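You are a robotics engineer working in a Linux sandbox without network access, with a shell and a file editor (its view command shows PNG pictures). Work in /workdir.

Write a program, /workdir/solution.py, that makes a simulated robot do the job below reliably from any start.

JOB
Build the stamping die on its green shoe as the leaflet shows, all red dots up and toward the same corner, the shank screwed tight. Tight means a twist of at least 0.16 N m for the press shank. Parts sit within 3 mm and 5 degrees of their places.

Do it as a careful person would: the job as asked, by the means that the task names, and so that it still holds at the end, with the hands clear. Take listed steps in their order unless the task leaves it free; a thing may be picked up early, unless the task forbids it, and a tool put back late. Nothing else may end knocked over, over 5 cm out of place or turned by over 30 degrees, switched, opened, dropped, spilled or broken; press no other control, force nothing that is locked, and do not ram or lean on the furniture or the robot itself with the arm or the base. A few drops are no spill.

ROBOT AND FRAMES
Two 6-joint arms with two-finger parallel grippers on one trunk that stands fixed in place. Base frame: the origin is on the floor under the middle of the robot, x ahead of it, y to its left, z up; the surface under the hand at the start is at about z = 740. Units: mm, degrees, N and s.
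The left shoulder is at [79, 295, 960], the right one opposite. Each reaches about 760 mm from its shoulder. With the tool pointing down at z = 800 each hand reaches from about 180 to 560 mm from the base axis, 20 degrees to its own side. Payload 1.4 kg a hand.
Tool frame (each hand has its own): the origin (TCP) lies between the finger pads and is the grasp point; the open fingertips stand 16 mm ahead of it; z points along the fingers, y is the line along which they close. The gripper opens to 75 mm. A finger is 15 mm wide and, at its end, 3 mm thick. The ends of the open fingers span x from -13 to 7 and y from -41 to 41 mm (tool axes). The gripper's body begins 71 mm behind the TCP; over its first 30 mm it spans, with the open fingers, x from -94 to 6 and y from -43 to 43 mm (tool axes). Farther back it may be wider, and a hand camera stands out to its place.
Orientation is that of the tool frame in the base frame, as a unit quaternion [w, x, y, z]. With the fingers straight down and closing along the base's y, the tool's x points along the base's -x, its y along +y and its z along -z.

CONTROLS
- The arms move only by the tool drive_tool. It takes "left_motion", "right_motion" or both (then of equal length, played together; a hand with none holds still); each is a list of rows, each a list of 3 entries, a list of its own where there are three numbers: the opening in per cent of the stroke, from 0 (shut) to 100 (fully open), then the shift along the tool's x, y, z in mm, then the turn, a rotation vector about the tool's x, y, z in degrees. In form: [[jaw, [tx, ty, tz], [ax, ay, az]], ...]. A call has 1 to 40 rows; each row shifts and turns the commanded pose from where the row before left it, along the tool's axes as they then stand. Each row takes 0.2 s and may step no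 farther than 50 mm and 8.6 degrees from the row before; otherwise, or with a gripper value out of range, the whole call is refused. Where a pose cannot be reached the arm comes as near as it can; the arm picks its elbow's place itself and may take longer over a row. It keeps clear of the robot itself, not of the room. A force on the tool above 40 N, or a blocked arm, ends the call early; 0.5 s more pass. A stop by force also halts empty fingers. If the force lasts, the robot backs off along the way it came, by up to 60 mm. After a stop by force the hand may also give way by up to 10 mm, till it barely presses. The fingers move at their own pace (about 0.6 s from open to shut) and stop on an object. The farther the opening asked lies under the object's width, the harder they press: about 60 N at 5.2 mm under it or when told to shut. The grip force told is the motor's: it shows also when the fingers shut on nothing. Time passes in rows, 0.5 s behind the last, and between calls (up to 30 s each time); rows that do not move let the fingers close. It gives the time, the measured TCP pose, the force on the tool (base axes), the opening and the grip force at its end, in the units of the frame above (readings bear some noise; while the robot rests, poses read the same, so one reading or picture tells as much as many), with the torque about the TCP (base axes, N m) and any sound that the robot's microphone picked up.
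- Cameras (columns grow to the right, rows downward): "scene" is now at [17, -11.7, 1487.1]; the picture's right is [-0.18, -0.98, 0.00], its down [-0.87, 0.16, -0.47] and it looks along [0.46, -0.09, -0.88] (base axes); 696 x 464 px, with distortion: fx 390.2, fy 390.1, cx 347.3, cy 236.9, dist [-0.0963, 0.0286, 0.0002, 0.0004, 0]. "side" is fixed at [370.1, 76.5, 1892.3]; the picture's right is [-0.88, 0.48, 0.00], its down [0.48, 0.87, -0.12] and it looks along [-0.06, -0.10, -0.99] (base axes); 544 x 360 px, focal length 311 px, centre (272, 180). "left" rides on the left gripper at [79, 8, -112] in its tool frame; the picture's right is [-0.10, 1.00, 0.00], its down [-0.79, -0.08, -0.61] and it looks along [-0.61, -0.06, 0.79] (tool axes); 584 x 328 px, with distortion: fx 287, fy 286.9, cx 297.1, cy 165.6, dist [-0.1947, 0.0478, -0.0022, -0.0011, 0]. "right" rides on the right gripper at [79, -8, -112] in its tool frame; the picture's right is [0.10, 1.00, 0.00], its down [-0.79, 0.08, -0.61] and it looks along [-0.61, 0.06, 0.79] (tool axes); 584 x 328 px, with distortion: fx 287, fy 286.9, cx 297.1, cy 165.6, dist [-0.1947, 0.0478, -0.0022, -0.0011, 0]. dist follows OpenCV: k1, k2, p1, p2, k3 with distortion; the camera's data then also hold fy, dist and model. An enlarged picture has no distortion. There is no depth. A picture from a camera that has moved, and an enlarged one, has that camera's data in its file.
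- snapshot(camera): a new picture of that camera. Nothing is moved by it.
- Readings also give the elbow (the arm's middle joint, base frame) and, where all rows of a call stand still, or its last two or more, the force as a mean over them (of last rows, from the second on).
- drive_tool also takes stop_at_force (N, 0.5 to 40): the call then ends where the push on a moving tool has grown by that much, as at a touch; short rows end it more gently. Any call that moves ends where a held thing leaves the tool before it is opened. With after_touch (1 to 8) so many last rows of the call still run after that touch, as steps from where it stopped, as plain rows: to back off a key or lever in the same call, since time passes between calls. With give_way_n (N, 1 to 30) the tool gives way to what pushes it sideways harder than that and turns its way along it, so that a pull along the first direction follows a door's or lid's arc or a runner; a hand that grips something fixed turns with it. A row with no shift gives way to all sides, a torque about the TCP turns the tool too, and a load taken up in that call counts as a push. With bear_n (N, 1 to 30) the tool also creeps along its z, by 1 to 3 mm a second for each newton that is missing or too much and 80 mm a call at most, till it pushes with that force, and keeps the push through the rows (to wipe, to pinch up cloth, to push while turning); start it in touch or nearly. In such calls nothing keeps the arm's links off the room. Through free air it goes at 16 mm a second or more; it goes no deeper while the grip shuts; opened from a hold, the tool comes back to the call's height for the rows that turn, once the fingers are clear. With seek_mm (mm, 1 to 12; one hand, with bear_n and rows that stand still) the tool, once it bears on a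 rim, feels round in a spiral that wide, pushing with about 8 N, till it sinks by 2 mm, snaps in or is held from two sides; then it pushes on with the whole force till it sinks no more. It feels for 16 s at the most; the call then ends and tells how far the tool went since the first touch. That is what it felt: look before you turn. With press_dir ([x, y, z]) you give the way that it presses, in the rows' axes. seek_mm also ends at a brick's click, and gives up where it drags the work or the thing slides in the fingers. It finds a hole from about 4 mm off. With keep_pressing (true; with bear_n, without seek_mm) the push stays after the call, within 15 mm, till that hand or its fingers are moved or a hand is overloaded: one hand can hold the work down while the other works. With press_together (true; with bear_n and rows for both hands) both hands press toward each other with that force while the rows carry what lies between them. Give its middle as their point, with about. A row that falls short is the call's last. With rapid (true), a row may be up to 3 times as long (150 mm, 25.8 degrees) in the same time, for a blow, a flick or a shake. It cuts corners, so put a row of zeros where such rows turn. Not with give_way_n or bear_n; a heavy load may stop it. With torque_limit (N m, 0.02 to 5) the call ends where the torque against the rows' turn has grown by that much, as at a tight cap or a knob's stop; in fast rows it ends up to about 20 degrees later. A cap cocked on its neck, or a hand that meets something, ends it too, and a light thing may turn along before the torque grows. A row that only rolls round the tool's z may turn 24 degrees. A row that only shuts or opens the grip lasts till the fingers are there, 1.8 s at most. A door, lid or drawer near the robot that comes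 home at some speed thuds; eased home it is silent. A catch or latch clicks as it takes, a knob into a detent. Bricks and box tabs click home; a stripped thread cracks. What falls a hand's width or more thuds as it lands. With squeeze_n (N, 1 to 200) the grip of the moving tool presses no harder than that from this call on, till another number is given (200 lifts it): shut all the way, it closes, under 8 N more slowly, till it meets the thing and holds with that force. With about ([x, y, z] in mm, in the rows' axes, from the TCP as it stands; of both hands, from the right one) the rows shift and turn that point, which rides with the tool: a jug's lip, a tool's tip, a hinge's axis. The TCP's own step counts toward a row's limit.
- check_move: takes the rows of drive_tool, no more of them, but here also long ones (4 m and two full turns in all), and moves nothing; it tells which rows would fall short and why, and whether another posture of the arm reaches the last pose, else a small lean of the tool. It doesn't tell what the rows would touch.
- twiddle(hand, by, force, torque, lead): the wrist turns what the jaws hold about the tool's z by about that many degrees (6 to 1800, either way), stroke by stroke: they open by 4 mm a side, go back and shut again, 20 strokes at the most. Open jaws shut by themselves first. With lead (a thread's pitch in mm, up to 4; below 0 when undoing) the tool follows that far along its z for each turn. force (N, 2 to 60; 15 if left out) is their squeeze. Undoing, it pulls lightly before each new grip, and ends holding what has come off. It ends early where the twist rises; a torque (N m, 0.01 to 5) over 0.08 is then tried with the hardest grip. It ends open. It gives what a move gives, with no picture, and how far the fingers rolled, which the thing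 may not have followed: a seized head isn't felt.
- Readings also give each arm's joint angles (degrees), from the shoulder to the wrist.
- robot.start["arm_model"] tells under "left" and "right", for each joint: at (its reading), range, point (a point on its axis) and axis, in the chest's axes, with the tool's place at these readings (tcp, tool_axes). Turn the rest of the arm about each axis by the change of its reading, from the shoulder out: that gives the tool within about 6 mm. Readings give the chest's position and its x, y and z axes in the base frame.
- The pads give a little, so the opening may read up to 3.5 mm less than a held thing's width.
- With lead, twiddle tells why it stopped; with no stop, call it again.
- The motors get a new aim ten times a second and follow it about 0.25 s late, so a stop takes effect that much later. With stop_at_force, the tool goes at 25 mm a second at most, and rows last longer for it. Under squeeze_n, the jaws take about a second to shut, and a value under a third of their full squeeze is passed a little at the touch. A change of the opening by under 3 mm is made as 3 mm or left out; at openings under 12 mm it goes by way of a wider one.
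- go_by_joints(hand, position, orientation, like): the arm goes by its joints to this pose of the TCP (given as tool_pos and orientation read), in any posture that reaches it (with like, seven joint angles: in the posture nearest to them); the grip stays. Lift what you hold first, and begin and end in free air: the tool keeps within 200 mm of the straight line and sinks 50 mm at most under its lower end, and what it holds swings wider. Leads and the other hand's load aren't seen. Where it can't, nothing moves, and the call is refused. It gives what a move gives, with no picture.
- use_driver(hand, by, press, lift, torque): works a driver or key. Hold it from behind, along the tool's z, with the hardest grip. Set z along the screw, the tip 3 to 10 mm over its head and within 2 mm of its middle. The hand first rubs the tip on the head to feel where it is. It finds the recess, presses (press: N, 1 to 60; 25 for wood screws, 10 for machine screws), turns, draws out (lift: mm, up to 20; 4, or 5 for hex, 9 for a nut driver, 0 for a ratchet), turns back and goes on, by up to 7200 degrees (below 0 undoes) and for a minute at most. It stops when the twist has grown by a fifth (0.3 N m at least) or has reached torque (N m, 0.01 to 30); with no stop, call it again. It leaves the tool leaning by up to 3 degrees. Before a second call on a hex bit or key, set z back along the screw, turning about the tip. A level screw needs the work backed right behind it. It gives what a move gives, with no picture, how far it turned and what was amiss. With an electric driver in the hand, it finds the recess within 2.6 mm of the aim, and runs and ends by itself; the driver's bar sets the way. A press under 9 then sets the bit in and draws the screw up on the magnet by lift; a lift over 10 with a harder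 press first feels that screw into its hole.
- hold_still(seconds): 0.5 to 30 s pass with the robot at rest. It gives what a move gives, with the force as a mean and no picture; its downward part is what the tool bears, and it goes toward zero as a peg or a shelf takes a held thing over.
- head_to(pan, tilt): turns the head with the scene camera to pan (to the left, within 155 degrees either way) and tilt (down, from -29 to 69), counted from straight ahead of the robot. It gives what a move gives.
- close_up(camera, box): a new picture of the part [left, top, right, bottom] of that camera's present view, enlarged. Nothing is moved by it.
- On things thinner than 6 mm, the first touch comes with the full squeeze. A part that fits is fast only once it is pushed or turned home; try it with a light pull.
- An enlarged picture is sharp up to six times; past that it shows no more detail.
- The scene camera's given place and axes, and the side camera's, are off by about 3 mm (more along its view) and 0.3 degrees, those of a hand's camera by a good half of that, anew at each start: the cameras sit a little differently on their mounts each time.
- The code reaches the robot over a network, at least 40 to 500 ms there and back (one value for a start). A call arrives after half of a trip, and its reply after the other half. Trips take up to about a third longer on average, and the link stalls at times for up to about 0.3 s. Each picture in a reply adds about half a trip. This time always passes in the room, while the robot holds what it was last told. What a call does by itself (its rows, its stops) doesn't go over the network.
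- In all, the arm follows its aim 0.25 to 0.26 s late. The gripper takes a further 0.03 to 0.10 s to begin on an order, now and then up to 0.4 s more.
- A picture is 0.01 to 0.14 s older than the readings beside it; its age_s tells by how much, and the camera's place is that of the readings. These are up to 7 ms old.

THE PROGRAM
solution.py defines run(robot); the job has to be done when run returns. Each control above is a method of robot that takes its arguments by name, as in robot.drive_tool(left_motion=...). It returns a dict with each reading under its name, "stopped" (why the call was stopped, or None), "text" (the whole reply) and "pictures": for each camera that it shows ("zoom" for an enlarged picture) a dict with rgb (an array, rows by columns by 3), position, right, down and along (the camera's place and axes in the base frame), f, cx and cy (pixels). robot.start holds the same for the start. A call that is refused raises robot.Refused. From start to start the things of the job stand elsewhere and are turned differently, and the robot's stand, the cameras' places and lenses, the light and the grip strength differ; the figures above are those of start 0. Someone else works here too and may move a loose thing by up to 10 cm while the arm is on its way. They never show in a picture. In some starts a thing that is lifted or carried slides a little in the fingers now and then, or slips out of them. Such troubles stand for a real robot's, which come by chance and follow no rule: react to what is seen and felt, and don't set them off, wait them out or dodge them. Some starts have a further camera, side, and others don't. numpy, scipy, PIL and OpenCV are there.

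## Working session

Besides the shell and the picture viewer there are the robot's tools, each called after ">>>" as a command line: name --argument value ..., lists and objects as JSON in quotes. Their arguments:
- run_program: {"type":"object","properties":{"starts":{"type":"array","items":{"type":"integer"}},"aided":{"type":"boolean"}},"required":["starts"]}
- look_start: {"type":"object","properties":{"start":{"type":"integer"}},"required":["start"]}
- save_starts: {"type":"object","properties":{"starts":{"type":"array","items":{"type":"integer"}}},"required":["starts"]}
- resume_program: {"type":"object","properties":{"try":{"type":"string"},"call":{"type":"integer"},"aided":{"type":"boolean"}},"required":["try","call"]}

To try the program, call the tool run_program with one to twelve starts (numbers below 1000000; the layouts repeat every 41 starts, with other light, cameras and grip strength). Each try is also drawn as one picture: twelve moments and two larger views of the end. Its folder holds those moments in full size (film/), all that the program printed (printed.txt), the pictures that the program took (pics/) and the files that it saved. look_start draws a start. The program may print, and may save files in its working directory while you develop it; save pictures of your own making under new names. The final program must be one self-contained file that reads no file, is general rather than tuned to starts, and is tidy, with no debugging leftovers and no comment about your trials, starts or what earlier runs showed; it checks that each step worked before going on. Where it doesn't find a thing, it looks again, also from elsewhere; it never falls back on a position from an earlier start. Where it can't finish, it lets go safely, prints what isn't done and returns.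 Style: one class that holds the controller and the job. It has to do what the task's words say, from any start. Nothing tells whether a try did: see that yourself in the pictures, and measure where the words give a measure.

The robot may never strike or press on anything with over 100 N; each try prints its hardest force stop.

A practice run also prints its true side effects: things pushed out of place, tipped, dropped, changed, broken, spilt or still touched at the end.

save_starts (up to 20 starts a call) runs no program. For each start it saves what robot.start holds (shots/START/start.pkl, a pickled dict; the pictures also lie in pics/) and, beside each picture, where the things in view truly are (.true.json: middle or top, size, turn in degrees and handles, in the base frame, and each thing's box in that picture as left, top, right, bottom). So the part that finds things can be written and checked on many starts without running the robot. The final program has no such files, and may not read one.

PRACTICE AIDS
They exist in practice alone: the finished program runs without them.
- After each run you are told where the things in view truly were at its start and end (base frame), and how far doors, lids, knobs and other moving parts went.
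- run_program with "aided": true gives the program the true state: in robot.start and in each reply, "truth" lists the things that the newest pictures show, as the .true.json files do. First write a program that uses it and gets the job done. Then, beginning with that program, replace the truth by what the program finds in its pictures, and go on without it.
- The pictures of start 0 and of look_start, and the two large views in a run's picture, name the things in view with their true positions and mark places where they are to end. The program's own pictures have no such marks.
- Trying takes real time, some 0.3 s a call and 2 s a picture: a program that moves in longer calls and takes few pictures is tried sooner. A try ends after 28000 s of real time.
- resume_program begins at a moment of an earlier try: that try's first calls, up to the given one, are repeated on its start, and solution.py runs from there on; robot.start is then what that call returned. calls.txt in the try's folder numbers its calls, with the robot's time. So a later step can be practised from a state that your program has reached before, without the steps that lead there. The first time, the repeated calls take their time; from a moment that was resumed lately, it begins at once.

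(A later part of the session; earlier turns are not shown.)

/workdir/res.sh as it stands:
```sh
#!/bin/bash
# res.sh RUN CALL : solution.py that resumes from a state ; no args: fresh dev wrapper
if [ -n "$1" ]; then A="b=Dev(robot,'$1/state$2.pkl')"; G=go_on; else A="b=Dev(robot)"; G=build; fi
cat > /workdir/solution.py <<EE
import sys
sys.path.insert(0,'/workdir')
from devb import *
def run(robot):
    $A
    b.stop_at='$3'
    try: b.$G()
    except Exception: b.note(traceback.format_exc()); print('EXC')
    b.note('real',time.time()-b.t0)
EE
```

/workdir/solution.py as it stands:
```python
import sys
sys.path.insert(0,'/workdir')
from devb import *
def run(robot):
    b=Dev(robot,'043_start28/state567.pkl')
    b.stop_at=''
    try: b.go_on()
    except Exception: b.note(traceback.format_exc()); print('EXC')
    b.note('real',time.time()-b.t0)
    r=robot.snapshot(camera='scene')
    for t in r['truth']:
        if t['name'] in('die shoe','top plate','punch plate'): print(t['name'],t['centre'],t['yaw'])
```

```bash
cd /workdir && sed -n 380,740p src/f_builder.py
```

```text
            self.wake(self.right)
            if self.vantage(self.right, part.place.world()[:3, 3] + Z * part.shape.sizes[2] / 2, 230):
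                self.regain(part)
                self.settle(self.right, part, np.arange(3, part.place.depth + 5, 3))
        view.blockers = [self.mount, *self.things]
        self.seek(view, 0, self.missing)
        for point in SEARCH_POINTS:
            arm = self.left if point[1] > 0 else self.right
            if any(thing.kind != "leaflet" for thing in self.missing):
                self.wake(arm)
                self.search_round(arm, np.array([*point, TABLE]))
        self.ground += [thing.corners()[:, :2] for thing in self.things if thing.kind != "leaflet"]

    def search_round(self, arm, point):
        if not self.vantage(arm, point, 320):
            return
        view = self.hand_view(arm, point + np.array([(-150, 0, 0), (150, 0, 0), (0, -150, 0), (0, 150, 0)]))
        for thing in self.seek(view, spread((2, 2, 6), (1.5, 1.5, 0)), self.missing):
            thing.cov = spread((10, 10, 0.2), (0.05, 0.05, 4))
            if not self.look(arm, thing):
                self.lose(thing)

    def wake(self, arm):
        """Makes room for an arm.  Before its first work, it learns its errors by looking at two large things."""
        for other in self.arms:
            if other is not arm:
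                self.park(other)
        large = [thing for thing in self.things if thing.parent is None and 150 < thing.shape.sizes[0] < 250]
        for thing in sorted(large, key=lambda thing: norm(thing.middle() - arm.base - 300 * X)):
            if arm.looks < 2 and self.vantage(arm, thing.middle(), 280):
                self.look(arm, thing)

    # -------------------------------------------------------------- planning

    def strain(self, arm, poses, widths, lift, margin, part, careful=True, room=0.6):
        """What it costs to have the tool at each pose and `lift` above it; infinite where it can't be."""
        cost = np.full(len(poses), np.inf)
        tilt = np.arccos(np.clip(-poses[:, 2, 2], -1, 1)) / DEG
        index = np.flatnonzero((tilt < 70) & (np.abs(poses[:, 2, 1]) < 0.4))
        if len(index):
            q, spare = arm.solve(poses[index])
            above, left = arm.solve(raised(poses[index], lift))
            spare = np.minimum(spare, left)
            index, q, above, spare = (column[spare > 2] for column in (index, q, above, spare))
            over_mount = np.clip((190 - apply(poses[index], LENS[None])[:, 0, 0]) / 40, 0, 1)
            cost[index] = (tilt[index] / 40) ** 2 + 3 * np.maximum(1 - spare / 14, 0) ** 2 + over_mount
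            for T in self.failures:
                cost[index] += 2 * np.exp(-(((poses[index] - T) / [0.4, 0.4, 0.4, 25]) ** 2).sum((1, 2)))
            for width in set(widths[index]) if careful else ():
                same = widths[index] == width
                gaps = (width, opening(width, margin))
                off_body = np.minimum(*(arm.off_body(path[same], hand_balls(*gaps)) for path in (q, above)))
                free = np.minimum(self.clearance(arm, q[same], gaps, [part]), np.maximum(off_body / 2, off_body - 10) - 1.5)
                cost[index[same]] += np.where(free > room, 2 * np.maximum(1 - free / 3, 0) ** 2, np.inf)
        return cost

    def grip_costs(self, arm, part, T, lift, margin, careful=True, among=None):
        """For each grip on the part at pose T: its least cost, and the part's like pose that has it."""
        holds, widths = grips(part.kind)[:2]
        alike = T @ np.array(HOLDS[part.kind][1])
        index = np.arange(len(holds)) if among is None else np.flatnonzero(among)
        poses = (alike[None] @ holds[index, None]).reshape(-1, 4, 4)
        costs = np.full((len(holds), len(alike)), np.inf)
        costs[index] = self.strain(arm, poses, np.repeat(widths[index], len(alike)), lift, margin, part,
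                                   careful).reshape(-1, len(alike))
        return costs.min(1), alike[costs.argmin(1)]

    def blindness(self, arm, place, T, grip, width):
        """The cost of how little the hand's camera would see of a place, with its part at T in this grip."""
        T = T @ pose(ASIDE * place.covered * Y)
        bodies, lens = self.riders(place.root()), self.lenses[arm.name]
        fingers = Frame(T @ grip)
        fingers.shape = hand_shape(width)
        blank = dict(lens, rgb=np.ones_like(lens["rgb"]), f=0.93 * lens["f"])
        view = View(blank, Frame(fingers.T @ arm.camera.T), [fingers, Frame(T, kind=place.kind)])
        seen = sum(map(len, view.visible_edges(bodies).values()))
        return 6 * max(0, 1 - seen / min(70, len(bodies[0].shape.edges) / 4)) ** 2

    def plan(self, arm, part, start, goal, place=None):
        """The cheapest way to bring a part from one pose to another, on the table or in a place, in one grip."""
        holds, widths, costs, unseen = grips(part.kind)
        lift = 15 + place.depth if place else 15
        picking, starts = self.grip_costs(arm, part, start, 50, 5)
        placing, goals = self.grip_costs(arm, part, goal, lift, 3, among=np.isfinite(picking))
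        total = costs + picking + placing + (10 * unseen if place else 0)
        unchecked = np.full(len(total), place is not None)
        while unchecked[k := np.argmin(total)] and np.isfinite(total[k]):
            total[k] += self.blindness(arm, place, raised(goals[k], lift - 6), holds[k], widths[k])
            unchecked[k] = False
        return SimpleNamespace(cost=total[k], arm=arm, part=part, grip=holds[k], width=widths[k],
                               start=starts[k], goal=goals[k])

    def standing_room(self, part, poses):
        """For each pose of a part, how far it would be from other things and from the rim of the known table."""
        points = apply(poses, part.shape.edges[::2, :3])
        rim = ConvexHull(np.vstack(self.ground)).equations
        free = np.minimum(25 - (points[..., :2] @ rim[:, :2].T + rim[:, 2]).max((1, 2)), 30)
        for body in self.things:
            low, high = body.extent()
            near = (free > 0) & (points.min(1) < high + 30).all(1) & (points.max(1) > low - 30).all(1)
            if body is not part and near.any():
                free[near] = np.minimum(free[near], body.distance(points[near]).min(1))
        return free

    def free_spots(self, part, count=300):
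        """Poses on the table, clear of all other things, in which the part could be set down.  A guide that lies
        on its side need only be turned so far that it tips upright."""
        tipped = [30 * X, -30 * X] if part.kind == "guide" and part.world()[2, 2] < 0.5 else []
        ways = [part.shape.resting(tilt) for tilt in WAYS[part.kind] + tipped]
        ways = [T for T in ways if -0.3 < T[2, 2] - part.world()[2, 2] < 1.3] or ways[:1]
        draws = self.random.uniform((220, -600, 0), (560, 200, 2 * np.pi), (3000, 3))
        poses = np.array([pose((x, y, 0), rot(Z * yaw)) @ ways[k % len(ways)] for k, (x, y, yaw) in enumerate(draws)])
        return poses[self.standing_room(part, poses) > 15][:count]

    def plan_relay(self, part, place):
        """The cheapest move to a free spot from which the right hand can take the part on to its place."""
        costs, unseen = grips(part.kind)[2:]
        spots, goal = self.free_spots(part), place.world()

        def rough(arm, known):
            among = known <= min(np.sort(known)[min(len(known) - 1, 70)], 99)
            return np.array([(known + self.grip_costs(arm, part, T, 50, 5, False, among)[0]).min() for T in spots])

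        onward = rough(self.right, costs + 10 * unseen + self.grip_costs(self.right, part, goal, place.depth + 15, 3)[0])
        stuck = 25 - 5 * spots[:, 2, 2]
        options = []
        for arm in self.arms:
            total = rough(arm, costs + self.grip_costs(arm, part, part.world(), 50, 5)[0]) + np.minimum(onward, stuck)
            total += np.linalg.norm(spots[:, :3, 3] - part.world()[:3, 3], axis=1) / 1000 + 0.5 * (arm is self.left)
            options += [(cost, arm, T) for cost, T in zip(total, spots) if np.isfinite(cost)]
        best = None
        for k, (estimate, arm, T) in enumerate(sorted(options, key=lambda option: option[0])[:25]):
            if best and best.cost < estimate + 0.5 + 0.2 * k:
                break
            plan = self.plan(arm, part, part.world(), T)
            plan.cost += min(self.plan(self.right, part, T, goal, place).cost, 25 - 5 * T[2, 2])
            best = min(best or plan, plan, key=lambda option: option.cost)
        return best

    def plan_drag(self, part):
        """The cheapest short drag over the table to where a part can be gripped properly, if there is one."""
        T, costs = part.world(), grips(part.kind)[2]
        ways = np.repeat([rot(Z * k * 30 * DEG) @ X for k in range(12)], 3, 0) * np.tile([40, 75, 110], 12)[:, None]
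        sweeps = np.array([pose(s * way) @ T for way in ways for s in np.linspace(0.2, 1, 5)])
        ways = ways[self.standing_room(part, sweeps).reshape(len(ways), -1).min(1) > 8]
        onward = [min((costs + self.grip_costs(arm, part, pose(way) @ T, 50, 5)[0]).min() for arm in self.arms)
                  + norm(way) / 100 for way in ways]
        poses, widths, awkward = rough_grips(part)
        options = []
        for arm in self.arms:
            picking = awkward + self.strain(arm, poses, widths, 50, 0, None, room=1.5)
            index = np.argsort(picking)[:60]
            for k in np.argsort(onward)[:8]:
                total = onward[k] + picking[index] + sum(self.strain(arm, pose(s * ways[k]) @ poses[index], widths[index],
                                                                     50, 0, part) for s in (0.33, 0.67, 1)) / 3
                best = index[np.argmin(total)]
                options.append(SimpleNamespace(cost=total.min(), arm=arm, part=part, width=widths[best], start=T,
                                               way=ways[k], grip=inv(T) @ poses[best]))
        return min(options, key=lambda option: option.cost, default=None)

    # -------------------------------------------------------------- handling

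    def grip_pose(self, plan, height=0):
        return raised(plan.part.world() @ plan.grip, height)

    def feel_to(self, plan, height):
        if not self.slide(plan.arm, self.grip_pose(plan, height), stop_at_force=15) or norm(self.lag(plan.arm)) > 9:
            raise Setback(f"the hand met something at the {plan.part.kind}")

    def sight(self, arm, part):
        """Looks at a part that is about to be taken, and sees that its dot and its holes are where they should be."""
        view = self.look(arm, part)
        if not view or view.lacks_dot(part):
            self.lose(part.parent if part.parent and not self.look(arm, part.parent) else part)
            raise Setback(f"the {part.kind} isn't where it was")
        if part.kind == "guide" and part.parent is None and view.corrects_roll(part):
            raise Setback("the guide lies on another face")

    def reach_for(self, plan):
        """Brings the open fingers down round a part."""
        arm, part = plan.arm, plan.part
        alike = inv(part.world()) @ plan.start
        part.T, part.seat = part.T @ alike, None if part.seat is None else part.seat @ alike
        self.attempt = self.grip_pose(plan)
        rim = part.extent()[1][2] - apply(self.attempt, hand_balls(plan.width)[:6, :3])[:, 2].min()
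        arm.expect()
        hover = self.attempt[2, 3] + rim + 15 + 2.5 * np.sqrt(arm.tool.cov[2, 2])
        if self.clearance(arm, arm.solve(raised(self.attempt, hover - self.attempt[2, 3]))[0][None], (75,))[0] > 8:
            arm.jaw = 75.0
        else:
            self.park(arm)
            self.set_jaw(arm, opening(plan.width, 6))
        self.travel(arm, self.lifted(arm, arm.solve(self.attempt)[0], hover))
        self.sight(arm, part)
        arm.jaw = opening(plan.width, 6)
        for _ in range(3):
            self.feel_to(plan, rim + 6)
            self.sight(arm, part)
            if norm(offset(arm.tool.T, self.grip_pose(plan))[:2]) < 2:
                break
        self.feel_to(plan, 0)

    def grasp(self, plan):
        """Centres the fingers on the part between them and shuts them."""
        arm, part = plan.arm, plan.part
        for _ in range(3):
            if not self.look(arm, part) or norm(offset(arm.tool.T, self.grip_pose(plan)) * [0.7, 0.7, 1, 30, 30, 30]) < 1.2:
                break
            self.slide(arm, self.grip_pose(plan))
        arm.width = plan.width - 1
        self.set_jaw(arm, 0)
        if abs(arm.gap - arm.width) > 3:
            raise Setback(f"the fingers missed the {part.kind}")
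        miss = offset(inv(plan.grip), inv(arm.tool.T) @ part.world()) * [1, 0, 1, 0, 1, 0]
        arm.origin, arm.pickup = copy.copy(part), arm.tool.T
        if part.place:
            part.place.taken = False
        part.put(arm.tool, moved(inv(plan.grip), miss), IN_FINGERS)
        arm.held = part

    def pick(self, plan):
        self.wake(plan.arm)
        self.reach_for(plan)
        self.grasp(plan)

    def drag(self, plan):
        """Takes a part in a light grip, as it happens to lie, or hooks it by a hole, and draws it over the table."""
        arm = plan.arm
        self.wake(arm)
        self.reach_for(plan)
        self.set_jaw(arm, 0, squeeze_n=20)
        arm.width = arm.gap
        if not plan.width:
            self.lower(arm, 14)
        self.slide(arm, pose(plan.way + (2 if plan.width else -3) * Z) @ arm.tool.T, stop_at_force=25)
        self.set_jaw(arm, plan.width, squeeze_n=200)
        self.slide(arm, raised(arm.tool.T, 35))
        self.lose(plan.part)
        self.unsure = True

    def lift(self, arm):
        """Lifts the gripped part, and puts it back at once if it doesn't come along as it should."""
        part, gripped = arm.held, arm.held.T
        self.slide(arm, raised(arm.tool.T, 40))
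        if not self.sees_hold(arm) or np.abs(apply(inv(gripped) @ part.T, part.shape.edges[:, :3])
                                             - part.shape.edges[:, :3]).max() > 7:
            self.lay_back(arm)
            raise Setback(f"the {part.kind} slid in the fingers")

    def carry(self, arm, goal):
        """Takes the held part to a pose, and sees how it sits in the fingers before it comes down to it."""
        part = arm.held
        T = goal @ inv(part.T)
        self.travel(arm, self.lifted(arm, arm.solve(T)[0], T[2, 3] + part.shape.sizes[2] / 4))
        if not self.sees_hold(arm) or arm.solve(goal @ inv(part.T))[1] < 0:
            raise Setback(f"the {part.kind} has moved in the fingers")
        self.travel(arm, arm.solve(goal @ inv(part.T))[0])

    def let_go(self, arm):
        """Opens the fingers and draws them up off the part."""
        part, arm.held = arm.held, None
        part.T, part.parent, part.seat, part.cov = part.world(), None, None, ON_TABLE
        self.set_jaw(arm, opening(arm.width, 4))
        self.slide(arm, raised(arm.tool.T, 35))

    def lower(self, arm, reach):
        """Goes down by this much at most, till what is held stands on something."""
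        floor = arm.tool.T[2, 3] - reach
        for _ in range(4):
            if self.slide(arm, raised(arm.tool.T, floor - arm.tool.T[2, 3]), stop_at_force=6):
                return
            height = arm.tool.T[2, 3]
            self.slide(arm, raised(arm.tool.T, -3.5))
            if arm.tool.T[2, 3] > height - 1.7 or self.reply[arm.name + "_wrist_force"][2] > 14:
                return

    def set_down(self, arm, goal):
        part = arm.held
        self.carry(arm, raised(goal, 16))
        self.lower(arm, 36)
        self.let_go(arm)
        part.T, part.place = pose((*part.T[:2, 3], goal[2, 3]), goal[:3, :3]), None
        if part.kind == "guide" and goal[2, 2] > 0.5:
            part.T = part.shape.fallen(part.T, UPRIGHT)
        self.sight(arm, part)

    def lay_back(self, arm):
        """From over the spot where it was taken, lowers the held part by feel and lets it go."""
        part, origin = arm.held, arm.origin
        self.lower(arm, arm.tool.T[2, 3] - arm.pickup[2, 3] + 4)
        self.let_go(arm)
        part.T, part.place = origin.T, origin.place
        if origin.parent:
            part.put(origin.parent, origin.T, IN_BLOCK)

    def put_back(self, arm):
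        """Frees the hand: a part that is half in stays there, any other goes back to where it came from."""
        part, home = arm.held, arm.origin.place
        if part.place and norm(part.place.error(part)[:3]) < part.place.depth - 1:
            self.let_go(arm)
            self.lose(part)
        elif home and home.parent in self.things and self.sees_hold(arm):
            arm.origin.place = None
            home.T = nearest_like(part.kind, home.T, arm.origin.T)
            self.approach(arm, home)
            self.enter(arm, home)
            self.push_home(arm, home)
        else:
            self.travel(arm, arm.solve(raised(arm.pickup, 50))[0])
            self.lay_back(arm)

    def wiggle(self, arm, pivot, shift, tilt):
        """Circles the held part in a widening spiral, by shifting it and by tilting it about the pivot."""
        start = arm.placed(arm.aim)
        poses = []
        for k, size in enumerate(np.r_[np.linspace(0, 1, 30), 0.6, 0.3, 0]):
            way = size * np.array([np.cos(k * 0.9), np.sin(k * 0.9), 0])
            poses.append(pose(shift * way) @ turn(way * tilt + Z * size * np.sin(k * 0.55), DEG, pivot) @ start)
        poses = arm.forward(arm.solve(np.array(poses))[0])
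        self.drive(arm, [offset(np.eye(4), step) for step in inv(poses[:-1]) @ poses[1:]])

    def misfit(self, arm, place):
        """Looks at the held part and at its place, unless that is covered.  Returns the shift and the turn from
        the place to the part."""
        if not (self.sees_hold(arm) if place.covered else self.look(arm, place.parent, place) or self.look(arm, place.root())):
            raise Setback(f"the {place.kind} can't be made out over its seat")
        self.note("error", place.error(arm.held))
        return place.error(arm.held)

    def over(self, arm, place, height):
        """The pose of the tool that has the held part this high over its place."""
        return raised(place.world(), height) @ inv(arm.held.T)

    def aside(self, arm, place):
        """The shift that takes the held part off a covered place, to the side with more room."""
        shifts = np.outer((-1, 1), place.world()[:3, 1]) * ASIDE * place.covered
        q, room = arm.solve(np.array([pose(1.3 * shift) @ self.over(arm, place, place.depth + 10) for shift in shifts]))
        return shifts[np.argmax(np.minimum(room, self.clearance(arm, q, (round(arm.gap),), load=arm.held)))]

    def sight_place(self, arm, place):
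        if not self.look(arm, place.root()):
            raise Setback(f"the {place.root().kind} isn't where it was")

    def approach(self, arm, place):
        """Carries the held part over its place."""
        self.attempt = self.over(arm, place, 0)
        self.carry(arm, pose(1.3 * self.aside(arm, place)) @ raised(place.world(), place.depth + 15))
        self.sight_place(arm, place)
        arm.held.place = place

    def line_up(self, arm, place):
        """Brings the held part close over its place.  A covered place is measured on the way in from the side."""
        if place.covered:
            shift = self.aside(arm, place)
            for share in (1.3, 1):
                self.slide(arm, pose(share * shift) @ self.over(arm, place, place.depth + 10))
            self.sight_place(arm, place)
            self.slide(arm, self.over(arm, place, place.depth + 8))
        for _ in range(4):
            self.slide(arm, self.over(arm, place, place.depth + 3))
            error = self.misfit(arm, place)
```

```bash
cd /workdir && sed -n 740,1080p src/f_builder.py
```

```text
            error = self.misfit(arm, place)
            if norm(error[:2]) < 1.0 and norm(error[3:]) < 1.0 * DEG:
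                return

    def back_out(self, arm, place):
        self.slide(arm, self.over(arm, place, place.depth + 4 + 6 * place.covered), 30, pressing=True)

    def dips_in(self, arm, place, pressing):
        """Lowers the held part a little way into its place, and tells whether all of its foot has gone in."""
        self.slide(arm, self.over(arm, place, place.depth - 5), 20, pressing)
        self.misfit(arm, place)
        return place.foot_height(arm.held) < place.depth - 1.7

    def enter(self, arm, place):
        """Lines the held part up over its place and feels it in."""
        for _ in range(6):
            self.line_up(arm, place)
            if self.dips_in(arm, place, False):
                return
            self.wiggle(arm, place.world()[:3, 3], 2.2, 0)
            if self.dips_in(arm, place, True):
                return
            self.back_out(arm, place)
        raise Setback(f"the {place.kind} doesn't go in")

    def push_home(self, arm, place):
        """Takes the held part down to its seat, lets it go and sees that it stays there."""
        part, last, stalls = arm.held, np.inf, 0
        while True:
            self.slide(arm, self.over(arm, place, -3), 40, pressing=True, stop_at_force=9)
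            height = self.misfit(arm, place)[2]
            if height < 2.5:
                break
            stalls += height > last - 1.5
            if stalls > 3:
                raise Setback(f"the {part.kind} doesn't go down")
            if place.foot_height(part) > place.depth - 2:
                self.back_out(arm, place)
                self.enter(arm, place)
            elif height > last - 1.5:
                self.slide(arm, self.over(arm, place, height - 2), 20, pressing=True)
                self.wiggle(arm, place.world()[:3, 3] + Z * (place.depth - 5), 0.5, 2)
            last = min(last, height)
        self.let_go(arm)
        if not self.settle(arm, part):
            raise Setback(f"the {part.kind} isn't down in its place")

    def settle(self, arm, part, heights=()):
        """Looks for a part in the place where it was let go, or at these heights over it; for a guide also beside
        its dowels.  Tells whether it is down in its place."""
        place, root = part.place, part.place.root()
        part.put(root, inv(root.T) @ place.world(), spread((0.6, 0.6, 1.1), (1.5, 1.5, 1)))
        guesses = [raised(part.T, height) for height in heights]
        if part.kind == "guide":
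            guesses += [part.T @ pose(side * y * Y) @ turn(X, roll * DEG, part.shape.middle)
                        for side in (-1, 1) for y in (8, 11, 14, 17) for roll in (0, 90)]
        if not self.look(arm, part, place, guesses):
            self.lose(part)
            return False
        self.note("error", place.error(part))
        play = 0.5 + part.T[2, 3] / 100
        part.cov = spread((play, play, 0.3), (0.3, 0.3, play))
        place.taken = place.is_under(part) and place.error(part)[2] < 3
        part.built_in = place.taken and root is self.shoe
        if not place.taken:
            part.seat = part.T
        return place.taken

    def bring(self, place):
        """Takes a loose part to its place, or to a spot on the table from which it can be taken there.
        Tells whether the place is filled."""
        if place.taken:
            return True
        goal, arm = place.world(), self.right
        loose = [part for part in self.find(place.kind) if not part.built_in]
        if not loose or place.parent not in self.things:
            raise Setback(f"the {place.parent.kind if loose else place.kind} can't be found")
        astray = [part for part in loose if part.place is place]
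        plan = min((self.plan(arm, part, part.world(), goal, place) for part in astray or loose),
                   key=lambda plan: plan.cost)
        half_in = bool(astray) and place.is_under(plan.part)
        relay = self.plan_relay(plan.part, place) if plan.cost > 3 and not half_in else None
        least = min(plan.cost, relay.cost + 1.5 if relay else np.inf)
        drag = self.plan_drag(plan.part) if least > 7 and plan.part.parent is None else None
        self.note("plan", place.kind, plan.cost, relay and (relay.cost, relay.arm.name, relay.goal[:3, 3]), drag and (drag.cost, drag.arm.name, drag.way))
        if drag and drag.cost + 4 < least and not 20 < least < 40:
            self.drag(drag)
            return False
        if least < plan.cost:
            self.pick(relay)
            self.lift(relay.arm)
            self.set_down(relay.arm, relay.goal)
            return False
        if not np.isfinite(plan.cost):
            raise Setback(f"the {place.kind} can't be reached")
        if half_in:
            plan.goal = nearest_like(place.kind, goal, plan.start)
        place.T = inv(place.parent.world()) @ plan.goal
        self.pick(plan)
        if not half_in:
            self.lift(arm)
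            self.approach(arm, place)
            self.enter(arm, place)
        self.push_home(arm, place)
        return True

    # -------------------------------------------------------------- screwing

    def plan_stroke(self, place, started):
        """The grip for a long and easy clockwise stroke on the shank in its place, and where the stroke begins."""
        arm, shank = self.right, self.shank
        holds, widths, costs, unseen = grips("shank")
        alike = raised(place.world(), 3) @ np.array(ANY_TURN)
        poses = (alike[None] @ holds[:, None]).reshape(-1, 4, 4)
        strain = self.strain(arm, poses, np.full(len(poses), widths[0]), 20, 6, shank).reshape(len(holds), -1)
        picking, starts = self.grip_costs(arm, shank, shank.world(), 50, 5)
        options = []
        for count in range(2, 13):
            worst = np.max([np.roll(strain, k, 1) for k in range(count + 1)], 0)
            total = worst + (costs + (0 if started else picking + 10 * unseen))[:, None] + 14 / count
            k, first = np.unravel_index(np.argmin(total), total.shape)
            start = nearest_like("shank", shank.world(), alike[first]) if started else starts[k]
            options.append(SimpleNamespace(cost=total[k, first], arm=arm, part=shank, grip=holds[k], width=widths[k],
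                                           start=start, goal=raised(alike[first], -3), sweep=count * 15 * DEG))
        return min(options, key=lambda option: option.cost)

    def swing(self, arm, place, angle, sink=0, speed=100, pressing=False, **options):
        """Turns the tool about the upright axis of a place.  Tells whether nothing stopped it."""
        T, axis = arm.placed(arm.aim if pressing else arm.q), place.world()[:3, 3]
        poses = [raised(turn(Z, s * angle, axis) @ T, -s * sink) for s in np.linspace(0, 1, 40)]
        return self.follow(arm, arm.solve(np.array(poses))[0], speed, **options)

    def swing_back(self, arm, place):
        """Takes the tool back to where the strokes begin."""
        self.swing(arm, place, (np.pi / 2 - place.error(self.shank)[5]) % (2 * np.pi) - np.pi / 2)

    def catch_thread(self, arm, place, sweep):
        """Presses the held shank into the mouth of its hole and turns it, till a light pull shows that it holds."""
        for attempt in range(4):
            self.line_up(arm, place)
            self.slide(arm, self.over(arm, place, place.depth - 4), 20)
            if attempt or self.misfit(arm, place)[2] > place.depth:
                self.wiggle(arm, place.world()[:3, 3], 1.5 + attempt, 0)
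            self.swing(arm, place, -sweep, 0.5, pressing=True, torque_limit=TIGHT)
            self.slide(arm, raised(arm.tool.T, 4), 20, pressing=True)
            if self.misfit(arm, place)[2] < place.depth + 0.8:
                self.slide(arm, raised(arm.placed(arm.aim), -4), 20, pressing=True)
                self.misfit(arm, place)
                return
            self.slide(arm, raised(arm.tool.T, 4))
            self.swing_back(arm, place)
        raise Setback("the shank's thread doesn't catch")

    def regrip(self, plan, place):
        """Opens the fingers round the shank, goes back to where the strokes begin and grips it again."""
        arm, shank, root = plan.arm, self.shank, place.root()
        height, arm.held = place.error(shank)[2], None
        shank.put(root, inv(root.T) @ shank.world(), spread((0.7, 0.7, 0.7), (1, 1, 1)))
        self.set_jaw(arm, opening(plan.width, 6))
        self.swing_back(arm, place)
        shank.put(root, inv(root.T) @ raised(place.world(), height), shank.cov)
        self.sight(arm, shank)
        self.grasp(plan)

    def run_in(self, plan, place):
        """Turns the shank down stroke by stroke till its collar meets the plate, and then tightens it slowly."""
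        arm, turned = plan.arm, 0
        for _ in range(int(place.depth / PITCH * 2 * np.pi / plan.sweep) + 8):
            self.regrip(plan, place)
            ran = self.swing(arm, place, -plan.sweep, 1.5 + plan.sweep / 4, torque_limit=SEATED)
            error = self.misfit(arm, place)
            turned += abs(error[5])
            if not ran:
                self.regrip(plan, place)
                ran = self.swing(arm, place, -min(plan.sweep, 40 * DEG), 1, 12, torque_limit=TIGHT)
                twist = self.reply[arm.name + "_wrist_torque"][2]
                if (not ran or twist > TIGHT + 0.1) and self.misfit(arm, place)[2] < 1.5:
                    return
            if error[2] > place.depth - 1.5 and turned > 4 * np.pi:
                break
        raise Setback("the shank doesn't go down")

    def screw_in(self, place):
        """Stands the shank in its rest, or from there screws it into the top plate.  Tells whether it is tight."""
        arm, shank = self.right, self.shank
        started = shank.place is place and shank in self.things
        if not started and not self.stand.taken:
            self.bring(self.stand)
            return False
        plan = self.plan_stroke(place, started)
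        self.note("plan stroke", plan.cost, plan.sweep / DEG, np.degrees(np.arccos(-(plan.goal @ plan.grip)[2, 2])))
        if not np.isfinite(plan.cost):
            raise Setback("the shank can't be turned")
        place.T = inv(place.parent.world()) @ plan.goal
        self.pick(plan)
        if not started:
            self.lift(arm)
            self.approach(arm, place)
            self.catch_thread(arm, place, plan.sweep)
        self.run_in(plan, place)
        self.let_go(arm)
        return self.settle(arm, shank)

    def gauge_stack(self):
        """Measures how the parts stand over the shoe with the head's camera, which knows the vertical best.
        Where that can't make the die out, the hand's measure stays."""
        self.park(self.right)
        camera = Frame(self.head, cov=spread(4, 0.25))
        shoe = Frame(self.shoe.T, cov=ON_TABLE + spread((4, 4, 0), 0), kind="shoe")
        twins = {part: Frame(part.T, shoe, spread((3, 3, 0.3), (0.3, 0.3, 3)), part.kind)
                 for part in self.riders(self.shoe)[1:]}
        bodies = [shoe, *twins.values()]
        local = apply(inv(camera.T), np.vstack([body.corners(15) for body in bodies]))
        others = [thing for thing in self.things if not thing.rides_on(self.shoe)]
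        view = View(self.close_up("scene", local[:, :2] / local[:, 2:], 6), camera, [self.mount, *others])
        view.search(bodies, shoe)
        upper = [part for part in twins if part.T[2, 3] > 30]
        free = [camera, shoe, *map(twins.get, upper)]
        view.refine(view.visible_edges(bodies), free, [frame.T for frame in free], (8, 5, 4, 3, 3))
        self.note("gauge fit", view.support(view.visible_edges(bodies)))
        if view.support(view.visible_edges(bodies)) > GOOD_FIT:
            for part in upper:
                part.put(self.shoe, twins[part].T, spread(0.4, 0.3))

    def straighten(self, place):
        """Sets the top plate square over the shoe, since the tightening leans the pillars.  Tells whether it was."""
        def is_square(error, limit):
            return norm(error[:2]) < limit and abs(error[5]) < limit * DEG

        arm, plate = self.right, self.shank.place.parent
        if plate not in self.things:
            raise Setback("the top plate can't be found")
        self.vantage(arm, plate.middle(), 200)
        self.sight(arm, plate)
        self.note("error", place.error(plate))
        self.gauge_stack()
        self.note("error", place.error(plate))
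        if is_square(place.error(plate), min(1.2 + 0.3 * self.straightenings, 2.7)):
            return True
        self.straightenings += 1
        plan = self.plan(arm, plate, plate.world(), place.world(), place)
        if not np.isfinite(plan.cost):
            raise Setback("the top plate can't be reached")
        place.T = inv(self.shoe.T) @ nearest_like(plate.kind, place.world(), plan.start)
        self.pick(plan)
        self.slide(arm, self.over(arm, place, place.error(plate)[2] - 0.5), 20)
        for _ in range(3):
            error = self.misfit(arm, place)
            if is_square(error, 0.5):
                break
            back = pose(-0.8 * error[:3] * [1, 1, 0]) @ turn(Z, -0.8 * error[5], plate.middle())
            self.slide(arm, back @ arm.placed(arm.aim), 20, pressing=True)
        self.let_go(arm)
        self.settle(arm, plate)
        return False

    def return_rest(self, place):
        """Puts the shank's rest back if a falling part has knocked it away.  Tells whether it is where it belongs."""
        way = (self.rest_home - self.rest.middle()) * [1, 1, 0]
        if norm(way) < 25:
            return True
        plan = self.plan(self.right, self.rest, self.rest.T, pose(way) @ self.rest.T)
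        if self.rest not in self.things or not np.isfinite(plan.cost):
            raise Setback("the rest can't be put back")
        self.pick(plan)
        self.lift(plan.arm)
        self.set_down(plan.arm, pose(way) @ plan.start)
        return False

    # ------------------------------------------------------------- the whole

    def free_hands(self):
        for arm in self.arms:
            if arm.held:
                self.put_back(arm)
            elif arm.jaw == 0:
                self.set_jaw(arm, opening(arm.width, 4))

    def recover(self):
        """Frees the hands and looks at everything anew.  Where someone else has moved the rest, there it belongs."""
        self.free_hands()
        before = self.rest.middle()
        self.survey()
        if not self.dropped:
            self.rest_home += self.rest.middle() - before
        self.unsure = self.dropped = False

    def persist(self, work, place):
        """Works at a place till that is done, with a fresh look round after each setback.  Tells whether it is."""
        for _ in range(30):
            try:
                if self.unsure:
                    self.recover()
                if work(place):
                    return True
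            except (Setback, self.robot.Refused) as trouble:
                print(f"Setback: {trouble}.")
                self.note("SETBACK", trouble)
                self.failures += [] if self.attempt is None else [self.attempt]
                self.attempt, self.unsure = None, True
        return False

    def withdraw(self):
        """Lets go of what is still held and takes both hands clear of the work."""
        for _ in range(3):
            try:
                self.free_hands()
                for arm in self.arms:
                    self.park(arm)
                return
            except (Setback, self.robot.Refused) as trouble:
                print(f"Setback: {trouble}.")

    def build(self):
        for arm in self.arms:
            self.find_fingers(arm)
        self.take(self.robot.head_to(pan=-8, tilt=55))
        *stack, top, shank = self.places
        steps = [(f"set in the {place.kind}", self.bring, place) for place in (*stack, top)]
        steps += [("screw the shank tight", self.screw_in, shank), ("square up the stack", self.straighten, top),
                  ("put the shank's rest back", self.return_rest, self.stand)]
        while steps and self.persist(*steps[0][1:]):
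            steps.pop(0)
        self.withdraw()
        print("Not done: " + ", ".join(step[0] for step in steps) + "." if steps else "The die is built.")

    def note(self, *what):
        pass


def camera_pose(picture):
    axes = np.transpose([picture["right"], picture["down"], picture["along"]])
    return pose(picture["position"], Rotation.from_matrix(axes).as_matrix())


def run(robot):
    DieBuilder(robot).build()
```

```bash
cd /workdir && grep -n -E "error|gauge" runs/044_start28/log.txt | tail -30 | cut -c1-200; ./res.sh; cat solution.py; ls runs | tail -5
```

```text
25: 929.0 error [0.00 0.05 -0.11 | -0.18 -0.32 -1.56]
36: 939.1 error [-0.50 0.95 -0.63 | 0.17 -0.02 -1.68]
40: 943.0 error [-0.36 0.36 -0.39 | 0.12 -0.32 -0.03]
44: 945.8 error [0.84 0.87 -0.18 | 0.53 -0.18 -2.44]
46: 953.9 gauge fit 0.82
47: 953.9 gauge 252 None
48: 953.9 error [1.22 0.59 -0.25 | 0.36 -0.69 -2.64]
58: 968.5 error [1.49 0.50 0.29 | 0.38 -0.63 -0.67]
61: 969.8 error [1.33 0.52 -0.07 | 0.34 -0.74 -0.20]
64: 971.1 error [0.65 0.80 0.34 | 0.59 -0.81 0.15]
69: 975.8 error [0.26 0.31 0.04 | 0.52 -0.61 -0.10]
73: 980.1 error [0.62 0.57 0.16 | 0.08 -0.46 -0.42]
75: 985.5 gauge fit 0.85
76: 985.5 gauge 261 None
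77: 985.5 error [0.88 0.33 0.18 | -0.11 -0.40 -0.22]
import sys
sys.path.insert(0,'/workdir')
from devb import *
def run(robot):
    b=Dev(robot)
    b.stop_at=''
    try: b.build()
    except Exception: b.note(traceback.format_exc()); print('EXC')
    b.note('real',time.time()-b.t0)
043_start30
043_start63
043_start65
043_start66
044_start28
```

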